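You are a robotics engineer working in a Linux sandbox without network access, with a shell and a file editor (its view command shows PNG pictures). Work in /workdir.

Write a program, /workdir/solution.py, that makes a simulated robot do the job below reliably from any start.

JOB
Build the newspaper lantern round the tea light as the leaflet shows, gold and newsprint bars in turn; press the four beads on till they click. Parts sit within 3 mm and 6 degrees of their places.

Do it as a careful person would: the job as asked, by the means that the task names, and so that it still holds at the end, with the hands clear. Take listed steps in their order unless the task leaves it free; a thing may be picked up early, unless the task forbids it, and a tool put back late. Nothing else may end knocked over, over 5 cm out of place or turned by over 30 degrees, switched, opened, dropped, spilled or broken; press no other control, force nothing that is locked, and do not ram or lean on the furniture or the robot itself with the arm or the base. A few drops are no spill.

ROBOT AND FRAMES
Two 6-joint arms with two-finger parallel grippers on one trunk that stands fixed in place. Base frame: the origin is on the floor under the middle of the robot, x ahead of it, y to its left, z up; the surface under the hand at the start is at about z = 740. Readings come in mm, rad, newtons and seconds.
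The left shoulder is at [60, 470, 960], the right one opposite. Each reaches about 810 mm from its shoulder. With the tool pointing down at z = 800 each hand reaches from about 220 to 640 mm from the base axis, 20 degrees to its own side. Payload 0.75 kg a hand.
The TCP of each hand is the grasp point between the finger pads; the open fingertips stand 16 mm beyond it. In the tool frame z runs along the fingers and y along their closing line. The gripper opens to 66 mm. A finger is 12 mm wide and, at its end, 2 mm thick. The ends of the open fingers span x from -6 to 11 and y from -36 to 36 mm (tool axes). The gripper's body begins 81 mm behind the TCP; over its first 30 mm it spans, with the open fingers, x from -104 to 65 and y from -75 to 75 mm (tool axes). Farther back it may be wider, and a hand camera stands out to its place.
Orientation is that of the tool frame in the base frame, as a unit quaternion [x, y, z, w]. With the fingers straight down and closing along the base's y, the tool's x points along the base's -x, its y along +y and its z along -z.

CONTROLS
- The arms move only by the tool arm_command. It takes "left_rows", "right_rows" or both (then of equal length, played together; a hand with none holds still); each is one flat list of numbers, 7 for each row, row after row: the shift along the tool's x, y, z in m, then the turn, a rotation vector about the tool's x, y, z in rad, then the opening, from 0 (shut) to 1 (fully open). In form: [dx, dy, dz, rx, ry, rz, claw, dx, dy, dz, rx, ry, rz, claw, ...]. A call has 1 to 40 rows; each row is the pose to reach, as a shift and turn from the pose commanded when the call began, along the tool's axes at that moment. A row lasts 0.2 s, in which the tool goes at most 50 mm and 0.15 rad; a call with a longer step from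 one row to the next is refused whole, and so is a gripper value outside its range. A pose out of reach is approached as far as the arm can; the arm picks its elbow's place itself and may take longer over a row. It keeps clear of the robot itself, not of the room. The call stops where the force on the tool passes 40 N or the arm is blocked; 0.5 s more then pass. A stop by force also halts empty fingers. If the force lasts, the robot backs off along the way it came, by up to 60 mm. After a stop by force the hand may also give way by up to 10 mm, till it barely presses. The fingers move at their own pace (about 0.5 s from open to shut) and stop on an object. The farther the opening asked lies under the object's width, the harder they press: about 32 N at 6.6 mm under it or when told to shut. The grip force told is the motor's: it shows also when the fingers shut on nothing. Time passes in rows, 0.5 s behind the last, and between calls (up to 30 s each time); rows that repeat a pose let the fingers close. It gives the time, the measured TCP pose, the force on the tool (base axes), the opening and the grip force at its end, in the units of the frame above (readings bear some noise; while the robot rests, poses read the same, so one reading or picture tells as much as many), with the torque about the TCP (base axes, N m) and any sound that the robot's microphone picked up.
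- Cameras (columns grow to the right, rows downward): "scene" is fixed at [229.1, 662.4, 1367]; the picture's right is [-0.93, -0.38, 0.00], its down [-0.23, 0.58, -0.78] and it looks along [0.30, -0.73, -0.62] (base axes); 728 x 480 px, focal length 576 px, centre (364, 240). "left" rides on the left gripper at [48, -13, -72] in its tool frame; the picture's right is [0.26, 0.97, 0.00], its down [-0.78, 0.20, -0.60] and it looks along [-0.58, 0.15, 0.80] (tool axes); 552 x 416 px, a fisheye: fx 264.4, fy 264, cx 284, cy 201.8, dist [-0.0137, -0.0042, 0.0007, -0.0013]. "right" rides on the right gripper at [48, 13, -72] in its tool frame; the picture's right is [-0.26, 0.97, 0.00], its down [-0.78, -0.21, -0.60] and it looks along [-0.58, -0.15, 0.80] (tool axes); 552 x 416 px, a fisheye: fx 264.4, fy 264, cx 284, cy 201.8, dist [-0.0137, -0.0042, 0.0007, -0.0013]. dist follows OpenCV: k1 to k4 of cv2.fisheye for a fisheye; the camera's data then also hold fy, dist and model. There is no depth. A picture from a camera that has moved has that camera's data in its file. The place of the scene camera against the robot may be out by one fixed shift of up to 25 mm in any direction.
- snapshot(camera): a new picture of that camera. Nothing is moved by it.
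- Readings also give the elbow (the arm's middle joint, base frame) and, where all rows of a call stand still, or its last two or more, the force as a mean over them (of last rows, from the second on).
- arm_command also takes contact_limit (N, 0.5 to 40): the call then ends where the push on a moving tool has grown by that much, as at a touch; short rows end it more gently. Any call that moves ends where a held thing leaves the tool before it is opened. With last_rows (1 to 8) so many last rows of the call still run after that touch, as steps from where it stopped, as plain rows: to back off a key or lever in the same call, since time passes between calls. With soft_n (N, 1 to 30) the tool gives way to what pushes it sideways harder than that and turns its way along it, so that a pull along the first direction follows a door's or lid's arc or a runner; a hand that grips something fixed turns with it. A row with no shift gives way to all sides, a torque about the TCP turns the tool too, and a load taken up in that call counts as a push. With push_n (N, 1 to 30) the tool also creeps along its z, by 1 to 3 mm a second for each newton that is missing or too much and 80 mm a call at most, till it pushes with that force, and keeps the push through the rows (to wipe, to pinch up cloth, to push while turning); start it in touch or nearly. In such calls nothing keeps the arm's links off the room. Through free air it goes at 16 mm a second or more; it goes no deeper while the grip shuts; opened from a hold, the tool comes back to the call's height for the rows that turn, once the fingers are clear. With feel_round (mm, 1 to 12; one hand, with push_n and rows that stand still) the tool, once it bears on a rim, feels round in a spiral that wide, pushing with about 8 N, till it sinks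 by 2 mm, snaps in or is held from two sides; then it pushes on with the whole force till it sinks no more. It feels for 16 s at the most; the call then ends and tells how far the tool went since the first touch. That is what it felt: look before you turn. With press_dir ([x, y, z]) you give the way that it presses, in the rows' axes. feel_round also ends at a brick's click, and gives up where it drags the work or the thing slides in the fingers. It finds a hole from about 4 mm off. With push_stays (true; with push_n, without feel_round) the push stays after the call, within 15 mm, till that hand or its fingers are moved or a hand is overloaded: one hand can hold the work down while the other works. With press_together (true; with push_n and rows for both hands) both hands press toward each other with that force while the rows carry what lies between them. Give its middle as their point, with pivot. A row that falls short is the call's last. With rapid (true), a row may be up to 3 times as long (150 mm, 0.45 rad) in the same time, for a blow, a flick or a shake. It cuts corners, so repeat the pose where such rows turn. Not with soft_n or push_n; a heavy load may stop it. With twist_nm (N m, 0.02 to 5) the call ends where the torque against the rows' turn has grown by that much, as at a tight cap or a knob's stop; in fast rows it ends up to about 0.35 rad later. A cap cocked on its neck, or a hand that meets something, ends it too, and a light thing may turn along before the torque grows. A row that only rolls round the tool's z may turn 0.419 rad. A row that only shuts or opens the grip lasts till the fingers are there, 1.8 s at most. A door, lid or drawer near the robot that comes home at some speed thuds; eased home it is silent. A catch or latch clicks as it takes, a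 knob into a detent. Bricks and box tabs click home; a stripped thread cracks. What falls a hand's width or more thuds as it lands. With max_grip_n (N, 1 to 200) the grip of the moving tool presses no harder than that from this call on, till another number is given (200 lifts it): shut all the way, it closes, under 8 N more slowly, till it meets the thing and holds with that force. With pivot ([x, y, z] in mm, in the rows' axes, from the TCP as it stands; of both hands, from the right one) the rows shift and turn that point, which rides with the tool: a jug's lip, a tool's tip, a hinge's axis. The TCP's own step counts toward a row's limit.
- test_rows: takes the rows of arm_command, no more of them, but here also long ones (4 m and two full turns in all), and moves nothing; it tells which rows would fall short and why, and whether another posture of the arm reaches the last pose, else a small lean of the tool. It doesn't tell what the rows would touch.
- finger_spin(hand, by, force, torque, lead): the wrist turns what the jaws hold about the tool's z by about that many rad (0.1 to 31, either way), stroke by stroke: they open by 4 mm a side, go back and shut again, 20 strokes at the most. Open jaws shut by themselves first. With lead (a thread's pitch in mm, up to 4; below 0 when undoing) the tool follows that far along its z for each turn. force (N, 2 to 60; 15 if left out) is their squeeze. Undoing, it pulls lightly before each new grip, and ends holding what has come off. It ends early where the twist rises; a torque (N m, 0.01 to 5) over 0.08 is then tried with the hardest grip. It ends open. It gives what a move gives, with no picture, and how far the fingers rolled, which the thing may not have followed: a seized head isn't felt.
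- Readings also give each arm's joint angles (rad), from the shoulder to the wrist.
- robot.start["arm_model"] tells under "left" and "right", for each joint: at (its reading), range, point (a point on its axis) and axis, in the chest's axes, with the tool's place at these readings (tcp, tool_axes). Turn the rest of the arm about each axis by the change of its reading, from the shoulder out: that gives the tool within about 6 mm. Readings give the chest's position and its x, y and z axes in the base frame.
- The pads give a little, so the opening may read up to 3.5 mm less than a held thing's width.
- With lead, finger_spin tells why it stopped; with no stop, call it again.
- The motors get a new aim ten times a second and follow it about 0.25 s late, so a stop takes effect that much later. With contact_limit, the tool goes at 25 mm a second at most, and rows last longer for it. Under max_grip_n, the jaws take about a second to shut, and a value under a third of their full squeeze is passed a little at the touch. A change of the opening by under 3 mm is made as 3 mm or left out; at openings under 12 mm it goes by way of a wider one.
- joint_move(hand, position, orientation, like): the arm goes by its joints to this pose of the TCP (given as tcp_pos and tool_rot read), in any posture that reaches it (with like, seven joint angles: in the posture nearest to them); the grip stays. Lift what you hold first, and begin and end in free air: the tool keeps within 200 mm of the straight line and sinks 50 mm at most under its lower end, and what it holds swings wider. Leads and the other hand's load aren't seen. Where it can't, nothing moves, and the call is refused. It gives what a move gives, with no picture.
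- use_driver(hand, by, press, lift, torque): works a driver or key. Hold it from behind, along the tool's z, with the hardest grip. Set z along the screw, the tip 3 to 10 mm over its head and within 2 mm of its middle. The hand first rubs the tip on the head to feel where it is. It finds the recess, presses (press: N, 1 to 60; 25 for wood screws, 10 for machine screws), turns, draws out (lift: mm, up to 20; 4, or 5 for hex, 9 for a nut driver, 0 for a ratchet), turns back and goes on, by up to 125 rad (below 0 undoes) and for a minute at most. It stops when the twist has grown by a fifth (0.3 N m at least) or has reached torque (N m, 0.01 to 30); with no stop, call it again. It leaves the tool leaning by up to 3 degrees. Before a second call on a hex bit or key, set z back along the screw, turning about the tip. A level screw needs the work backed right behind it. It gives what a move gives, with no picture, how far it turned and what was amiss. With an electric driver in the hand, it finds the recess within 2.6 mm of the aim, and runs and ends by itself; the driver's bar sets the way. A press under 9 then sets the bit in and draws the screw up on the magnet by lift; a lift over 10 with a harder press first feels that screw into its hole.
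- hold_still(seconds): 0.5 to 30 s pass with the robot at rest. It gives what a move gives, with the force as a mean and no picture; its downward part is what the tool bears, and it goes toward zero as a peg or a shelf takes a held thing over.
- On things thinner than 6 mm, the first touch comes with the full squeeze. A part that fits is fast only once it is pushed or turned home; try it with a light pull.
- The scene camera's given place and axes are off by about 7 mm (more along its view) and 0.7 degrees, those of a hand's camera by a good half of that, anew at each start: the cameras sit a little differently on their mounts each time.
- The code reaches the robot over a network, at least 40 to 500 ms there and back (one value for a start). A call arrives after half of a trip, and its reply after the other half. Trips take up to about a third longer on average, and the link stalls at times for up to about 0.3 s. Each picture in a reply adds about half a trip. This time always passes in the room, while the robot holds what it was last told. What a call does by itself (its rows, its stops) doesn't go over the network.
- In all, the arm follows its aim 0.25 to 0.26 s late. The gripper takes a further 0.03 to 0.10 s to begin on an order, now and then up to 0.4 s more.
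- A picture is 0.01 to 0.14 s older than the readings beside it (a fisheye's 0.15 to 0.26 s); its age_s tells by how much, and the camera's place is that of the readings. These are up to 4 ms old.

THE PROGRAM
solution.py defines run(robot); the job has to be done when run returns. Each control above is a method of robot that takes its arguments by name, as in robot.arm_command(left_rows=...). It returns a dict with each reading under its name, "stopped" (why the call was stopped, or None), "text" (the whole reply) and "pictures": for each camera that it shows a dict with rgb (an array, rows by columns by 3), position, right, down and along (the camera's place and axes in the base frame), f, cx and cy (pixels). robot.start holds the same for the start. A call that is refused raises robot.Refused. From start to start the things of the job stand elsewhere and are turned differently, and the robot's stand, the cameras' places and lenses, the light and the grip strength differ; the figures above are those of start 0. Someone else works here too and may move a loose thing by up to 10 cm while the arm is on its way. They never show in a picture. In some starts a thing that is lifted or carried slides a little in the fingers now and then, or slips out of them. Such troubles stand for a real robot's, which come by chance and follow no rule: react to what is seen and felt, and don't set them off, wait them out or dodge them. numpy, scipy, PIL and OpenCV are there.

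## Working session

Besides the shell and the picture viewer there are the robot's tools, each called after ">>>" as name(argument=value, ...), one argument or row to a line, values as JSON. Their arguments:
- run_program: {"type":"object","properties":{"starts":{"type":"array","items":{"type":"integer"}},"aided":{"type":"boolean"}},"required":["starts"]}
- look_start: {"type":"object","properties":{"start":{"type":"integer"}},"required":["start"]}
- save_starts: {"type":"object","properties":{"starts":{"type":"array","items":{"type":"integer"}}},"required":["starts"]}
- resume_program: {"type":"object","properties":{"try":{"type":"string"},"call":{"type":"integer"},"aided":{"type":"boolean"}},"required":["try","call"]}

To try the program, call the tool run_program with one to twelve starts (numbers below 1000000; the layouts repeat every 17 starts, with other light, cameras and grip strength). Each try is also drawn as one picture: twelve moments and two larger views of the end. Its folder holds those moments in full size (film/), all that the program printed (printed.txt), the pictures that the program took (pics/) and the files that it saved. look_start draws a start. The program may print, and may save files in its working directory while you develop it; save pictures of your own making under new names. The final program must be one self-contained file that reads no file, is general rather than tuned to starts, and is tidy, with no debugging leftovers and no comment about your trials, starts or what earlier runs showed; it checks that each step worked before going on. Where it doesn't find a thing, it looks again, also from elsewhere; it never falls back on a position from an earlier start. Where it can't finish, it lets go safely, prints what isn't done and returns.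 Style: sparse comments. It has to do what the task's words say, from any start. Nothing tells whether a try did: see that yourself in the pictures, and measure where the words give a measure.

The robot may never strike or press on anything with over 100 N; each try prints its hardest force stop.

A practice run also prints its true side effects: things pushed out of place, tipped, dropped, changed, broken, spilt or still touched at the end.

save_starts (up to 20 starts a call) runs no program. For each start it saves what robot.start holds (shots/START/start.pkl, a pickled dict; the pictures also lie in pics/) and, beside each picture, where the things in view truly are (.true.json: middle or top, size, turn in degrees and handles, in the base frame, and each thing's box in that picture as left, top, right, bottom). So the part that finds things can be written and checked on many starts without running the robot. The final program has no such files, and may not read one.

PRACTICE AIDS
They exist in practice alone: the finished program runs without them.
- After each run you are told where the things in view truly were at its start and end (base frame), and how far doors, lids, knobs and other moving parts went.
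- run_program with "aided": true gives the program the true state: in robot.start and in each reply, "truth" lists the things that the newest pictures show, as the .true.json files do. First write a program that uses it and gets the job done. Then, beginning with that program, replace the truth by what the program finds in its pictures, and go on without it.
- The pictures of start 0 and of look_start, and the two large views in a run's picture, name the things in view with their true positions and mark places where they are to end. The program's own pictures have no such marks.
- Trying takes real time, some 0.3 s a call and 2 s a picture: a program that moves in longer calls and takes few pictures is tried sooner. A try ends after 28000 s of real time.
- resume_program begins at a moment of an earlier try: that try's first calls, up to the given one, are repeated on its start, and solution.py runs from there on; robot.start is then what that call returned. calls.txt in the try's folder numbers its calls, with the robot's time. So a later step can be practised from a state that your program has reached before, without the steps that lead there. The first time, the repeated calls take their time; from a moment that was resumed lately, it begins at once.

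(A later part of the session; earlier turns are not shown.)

>>> run_program(
  starts=[220,221,222,223],
)

```text
start 220: the program ran to its end; ended at 1306 s after 584 calls; force stops 0; side effects: none; picture: runs/050_start220/film.png
truly, at the start (base frame, mm): battery tea light middle [407.0, 117.0, 770.0], turned 20.0 degrees; gold bar middle [557.0, 279.0, 754.0], turned 4.0 degrees; gold bar middle [470.0, -296.0, 757.0], turned 95.0 degrees; newsprint bar middle [412.0, 188.0, 759.0], turned -173.0 degrees; newsprint bar middle [413.0, -165.0, 759.0], turned 0.0 degrees; gold bar middle [380.0, 54.0, 759.0], turned -170.0 degrees; gold bar middle [503.0, -149.0, 759.0], turned -75.0 degrees; newsprint bar middle [407.0, 277.0, 754.0], turned 8.0 degrees; newsprint bar middle [370.0, -292.0, 758.0], turned 140.0 degrees; bangle crown middle [581.0, 134.0, 756.0], turned 72.0 degrees; top bead middle [624.0, -71.0, 760.0], turned 86.0 degrees; top bead middle [578.0, -122.0, 760.0], turned -67.0 degrees; top bead middle [357.0, -34.0, 760.0], turned -47.0 degrees; top bead middle [552.0, -251.0, 760.0], turned -54.0 degrees; lantern foot middle [508.0, -10.0, 797.0], turned -90.0 degrees; blue work board middle [488.0, -10.0, 751.0], turned -90.0 degrees
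truly, at the end (base frame, mm): battery tea light middle [507.0, -10.0, 788.0], turned -131.0 degrees; gold bar middle [549.0, -11.0, 805.0], turned -90.0 degrees; gold bar middle [465.0, -10.0, 805.0], turned 90.0 degrees; newsprint bar middle [507.0, 32.0, 791.0], turned 0.0 degrees; newsprint bar middle [507.0, -52.0, 819.0], turned 180.0 degrees; gold bar middle [549.0, -11.0, 777.0], turned -90.0 degrees; gold bar middle [465.0, -10.0, 777.0], turned -90.0 degrees; newsprint bar middle [507.0, 32.0, 819.0], turned 180.0 degrees; newsprint bar middle [507.0, -52.0, 791.0], turned 0.0 degrees; bangle crown middle [507.0, -10.0, 830.0], turned 90.0 degrees; top bead middle [550.0, 32.0, 843.0], turned 26.0 degrees; top bead middle [550.0, -52.0, 843.0], turned -127.0 degrees; top bead middle [466.0, 32.0, 843.0], turned -65.0 degrees; top bead middle [466.0, -52.0, 843.0], turned -20.0 degrees; lantern foot middle [508.0, -10.0, 797.0], turned -90.0 degrees; blue work board middle [488.0, -10.0, 751.0], turned -90.0 degrees

start 221: the program ran to its end; ended at 1293 s after 537 calls; force stops 0; side effects: none; picture: runs/050_start221/film.png
truly, at the start (base frame, mm): battery tea light middle [367.0, 43.0, 770.0], turned -70.0 degrees; gold bar middle [474.0, 137.0, 759.0], turned 159.0 degrees; gold bar middle [420.0, -28.0, 759.0], turned 85.0 degrees; newsprint bar middle [573.0, 123.0, 759.0], turned 114.0 degrees; newsprint bar middle [413.0, -165.0, 759.0], turned 0.0 degrees; gold bar middle [413.0, 195.0, 759.0], turned 0.0 degrees; gold bar middle [413.0, -115.0, 759.0], turned 0.0 degrees; newsprint bar middle [416.0, 274.0, 757.0], turned 139.0 degrees; newsprint bar middle [413.0, -265.0, 759.0], turned 0.0 degrees; bangle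 crown middle [541.0, 243.0, 756.0], turned -94.0 degrees; top bead middle [564.0, -287.0, 760.0], turned 38.0 degrees; top bead middle [351.0, -33.0, 760.0], turned 141.0 degrees; top bead middle [621.0, -203.0, 760.0], turned -69.0 degrees; top bead middle [616.0, -151.0, 760.0], turned -47.0 degrees; lantern foot middle [508.0, -10.0, 797.0], turned -90.0 degrees; blue work board middle [488.0, -10.0, 751.0], turned -90.0 degrees
truly, at the end (base frame, mm): battery tea light middle [508.0, -11.0, 788.0], turned -115.0 degrees; gold bar middle [467.0, -10.0, 777.0], turned 90.0 degrees; gold bar middle [550.0, -11.0, 805.0], turned 90.0 degrees; newsprint bar middle [508.0, 31.0, 791.0], turned 180.0 degrees; newsprint bar middle [507.0, -53.0, 819.0], turned 180.0 degrees; gold bar middle [466.0, -11.0, 805.0], turned 90.0 degrees; gold bar middle [549.0, -10.0, 777.0], turned 90.0 degrees; newsprint bar middle [508.0, 31.0, 819.0], turned 0.0 degrees; newsprint bar middle [508.0, -52.0, 791.0], turned -180.0 degrees; bangle crown middle [508.0, -10.0, 830.0], turned -90.0 degrees; top bead middle [466.0, -52.0, 843.0], turned 45.0 degrees; top bead middle [550.0, 32.0, 843.0], turned 178.0 degrees; top bead middle [550.0, -52.0, 843.0], turned -26.0 degrees; top bead middle [466.0, 32.0, 843.0], turned -109.0 degrees; lantern foot middle [508.0, -10.0, 797.0], turned -90.0 degrees; blue work board middle [488.0, -10.0, 751.0], turned -90.0 degrees

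start 222: the program ran to its end; ended at 1524 s after 599 calls; force stops 0; side effects: none; picture: runs/050_start222/film.png
truly, at the start (base frame, mm): battery tea light middle [556.0, -286.0, 770.0], turned 99.0 degrees; gold bar middle [363.0, 45.0, 759.0], turned 0.0 degrees; gold bar middle [363.0, -265.0, 759.0], turned 0.0 degrees; newsprint bar middle [305.0, -56.0, 759.0], turned 87.0 degrees; newsprint bar middle [551.0, -186.0, 759.0], turned -108.0 degrees; gold bar middle [363.0, 145.0, 759.0], turned 0.0 degrees; gold bar middle [348.0, -182.0, 759.0], turned 46.0 degrees; newsprint bar middle [404.0, 208.0, 759.0], turned 8.0 degrees; newsprint bar middle [346.0, -312.0, 759.0], turned -178.0 degrees; bangle crown middle [525.0, 126.0, 756.0], turned 3.0 degrees; top bead middle [418.0, 82.0, 760.0], turned -53.0 degrees; top bead middle [509.0, -324.0, 760.0], turned 16.0 degrees; top bead middle [566.0, -376.0, 748.0], turned -6.0 degrees; top bead middle [587.0, -83.0, 748.0], turned -126.0 degrees; lantern foot middle [458.0, -60.0, 797.0], turned -90.0 degrees; blue work board middle [438.0, -60.0, 751.0], turned -90.0 degrees
truly, at the end (base frame, mm): battery tea light middle [457.0, -59.0, 788.0], turned 129.0 degrees; gold bar middle [500.0, -60.0, 777.0], turned 90.0 degrees; gold bar middle [499.0, -60.0, 805.0], turned -90.0 degrees; newsprint bar middle [457.0, -102.0, 819.0], turned 1.0 degrees; newsprint bar middle [457.0, -102.0, 791.0], turned -180.0 degrees; gold bar middle [415.0, -60.0, 805.0], turned 90.0 degrees; gold bar middle [416.0, -60.0, 777.0], turned 90.0 degrees; newsprint bar middle [457.0, -18.0, 819.0], turned -180.0 degrees; newsprint bar middle [457.0, -18.0, 791.0], turned 0.0 degrees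; bangle crown middle [457.0, -60.0, 830.0], turned 0.0 degrees; top bead middle [415.0, -18.0, 843.0], turned -87.0 degrees; top bead middle [416.0, -102.0, 843.0], turned 54.0 degrees; top bead middle [499.0, -18.0, 843.0], turned -150.0 degrees; top bead middle [500.0, -102.0, 843.0], turned -158.0 degrees; lantern foot middle [457.0, -60.0, 797.0], turned -90.0 degrees; blue work board middle [438.0, -60.0, 751.0], turned -90.0 degrees

start 223: the program ran to its end; ended at 1528 s after 599 calls; force stops 0; side effects: none; picture: runs/050_start223/film.png
truly, at the start (base frame, mm): battery tea light middle [516.0, -111.0, 770.0], turned 99.0 degrees; gold bar middle [395.0, -21.0, 759.0], turned 84.0 degrees; gold bar middle [453.0, -222.0, 759.0], turned -20.0 degrees; newsprint bar middle [413.0, 145.0, 759.0], turned 0.0 degrees; newsprint bar middle [413.0, -165.0, 759.0], turned 0.0 degrees; gold bar middle [536.0, 283.0, 755.0], turned 141.0 degrees; gold bar middle [413.0, -115.0, 759.0], turned 0.0 degrees; newsprint bar middle [374.0, 235.0, 759.0], turned -59.0 degrees; newsprint bar middle [435.0, -288.0, 759.0], turned 167.0 degrees; bangle crown middle [569.0, 131.0, 756.0], turned 167.0 degrees; top bead middle [610.0, -308.0, 748.0], turned -139.0 degrees; top bead middle [596.0, -134.0, 760.0], turned 33.0 degrees; top bead middle [619.0, -211.0, 760.0], turned -10.0 degrees; top bead middle [585.0, -222.0, 760.0], turned 170.0 degrees; lantern foot middle [508.0, -10.0, 797.0], turned -90.0 degrees; blue work board middle [488.0, -10.0, 751.0], turned -90.0 degrees
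truly, at the end (base frame, mm): battery tea light middle [509.0, -10.0, 788.0], turned 23.0 degrees; gold bar middle [467.0, -9.0, 805.0], turned 89.0 degrees; gold bar middle [551.0, -10.0, 805.0], turned 89.0 degrees; newsprint bar middle [509.0, 32.0, 819.0], turned 179.0 degrees; newsprint bar middle [508.0, -51.0, 791.0], turned 179.0 degrees; gold bar middle [467.0, -9.0, 777.0], turned -91.0 degrees; gold bar middle [551.0, -10.0, 777.0], turned 89.0 degrees; newsprint bar middle [509.0, 32.0, 791.0], turned 179.0 degrees; newsprint bar middle [508.0, -51.0, 819.0], turned -1.0 degrees; bangle crown middle [509.0, -10.0, 830.0], turned 179.0 degrees; top bead middle [551.0, 32.0, 843.0], turned 4.0 degrees; top bead middle [550.0, -52.0, 843.0], turned 34.0 degrees; top bead middle [467.0, 33.0, 843.0], turned 45.0 degrees; top bead middle [466.0, -51.0, 843.0], turned -163.0 degrees; lantern foot middle [508.0, -10.0, 797.0], turned -90.0 degrees; blue work board middle [488.0, -10.0, 751.0], turned -90.0 degrees
```

```bash
cd /workdir; cmp solution.py old/final3/solution.py && cmp solution.py runs/050_start223/solution.py && echo same; wc -c runs/050_*/printed.txt; ls runs/050_start223; head -5 runs/050_start223/calls.txt | cut -c1-250; for d in runs/048_* runs/049_* runs/050_*; do echo "$d clicks $(grep -c -i -E 'click|snap[^s]' $d/calls.txt) thud $(grep -c -i thud $d/calls.txt) left $(grep -c -i 'left the tool' $d/calls.txt) stop $(grep -c -i -E 'stopp|refus' $d/calls.txt)"; done; cat runs/04[89]_*/calls.txt runs/050_*/calls.txt | sed -E 's/[-0-9.]+/N/g' | cut -c1-110 | sort | uniq -c | sort -rn | head -20
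```

```text
same
0 runs/050_start220/printed.txt
0 runs/050_start221/printed.txt
0 runs/050_start222/printed.txt
0 runs/050_start223/printed.txt
0 total
calls.txt
film
film.png
pics
printed.txt
solution.py
1 1.1 s arm_command
2 1.8 s snapshot
3 3.2 s arm_command
4 4.7 s arm_command
5 5.5 s snapshot
runs/048_start212 clicks 0 thud 0 left 0 stop 0
runs/048_start213 clicks 0 thud 0 left 0 stop 0
runs/048_start214 clicks 0 thud 0 left 0 stop 0
runs/048_start215 clicks 0 thud 0 left 0 stop 0
runs/049_start216 clicks 0 thud 0 left 0 stop 0
runs/049_start217 clicks 0 thud 0 left 0 stop 0
runs/049_start218 clicks 0 thud 0 left 0 stop 0
runs/049_start219 clicks 0 thud 0 left 0 stop 0
runs/050_start220 clicks 0 thud 0 left 0 stop 0
runs/050_start221 clicks 0 thud 0 left 0 stop 0
runs/050_start222 clicks 0 thud 0 left 0 stop 0
runs/050_start223 clicks 0 thud 0 left 0 stop 0
   4143 N N s arm_command
   2639 N N s snapshot
     24 N N s joint_move
```

View /workdir/runs/050_start223/film.png

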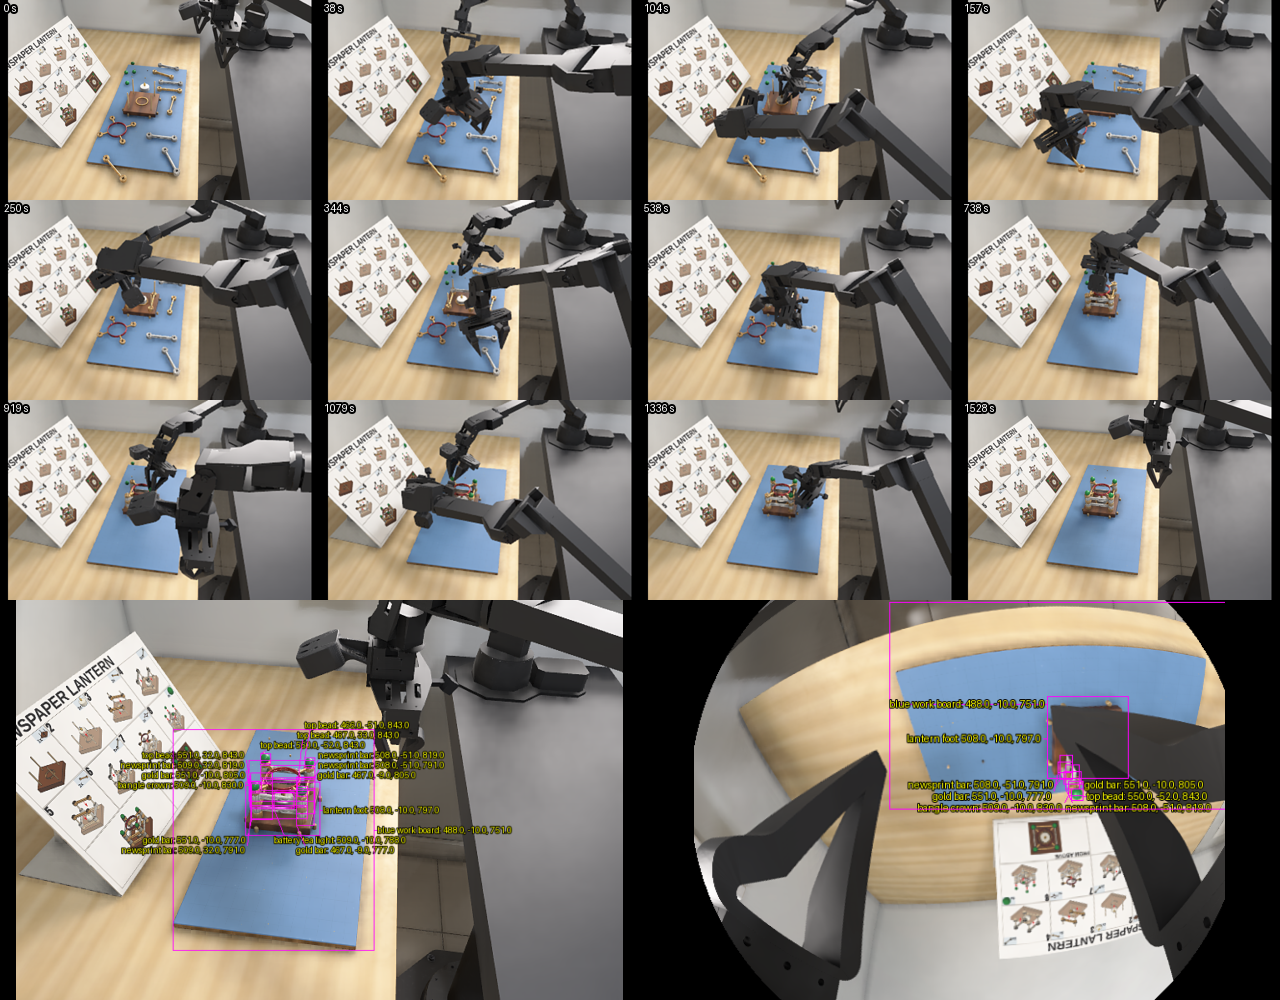

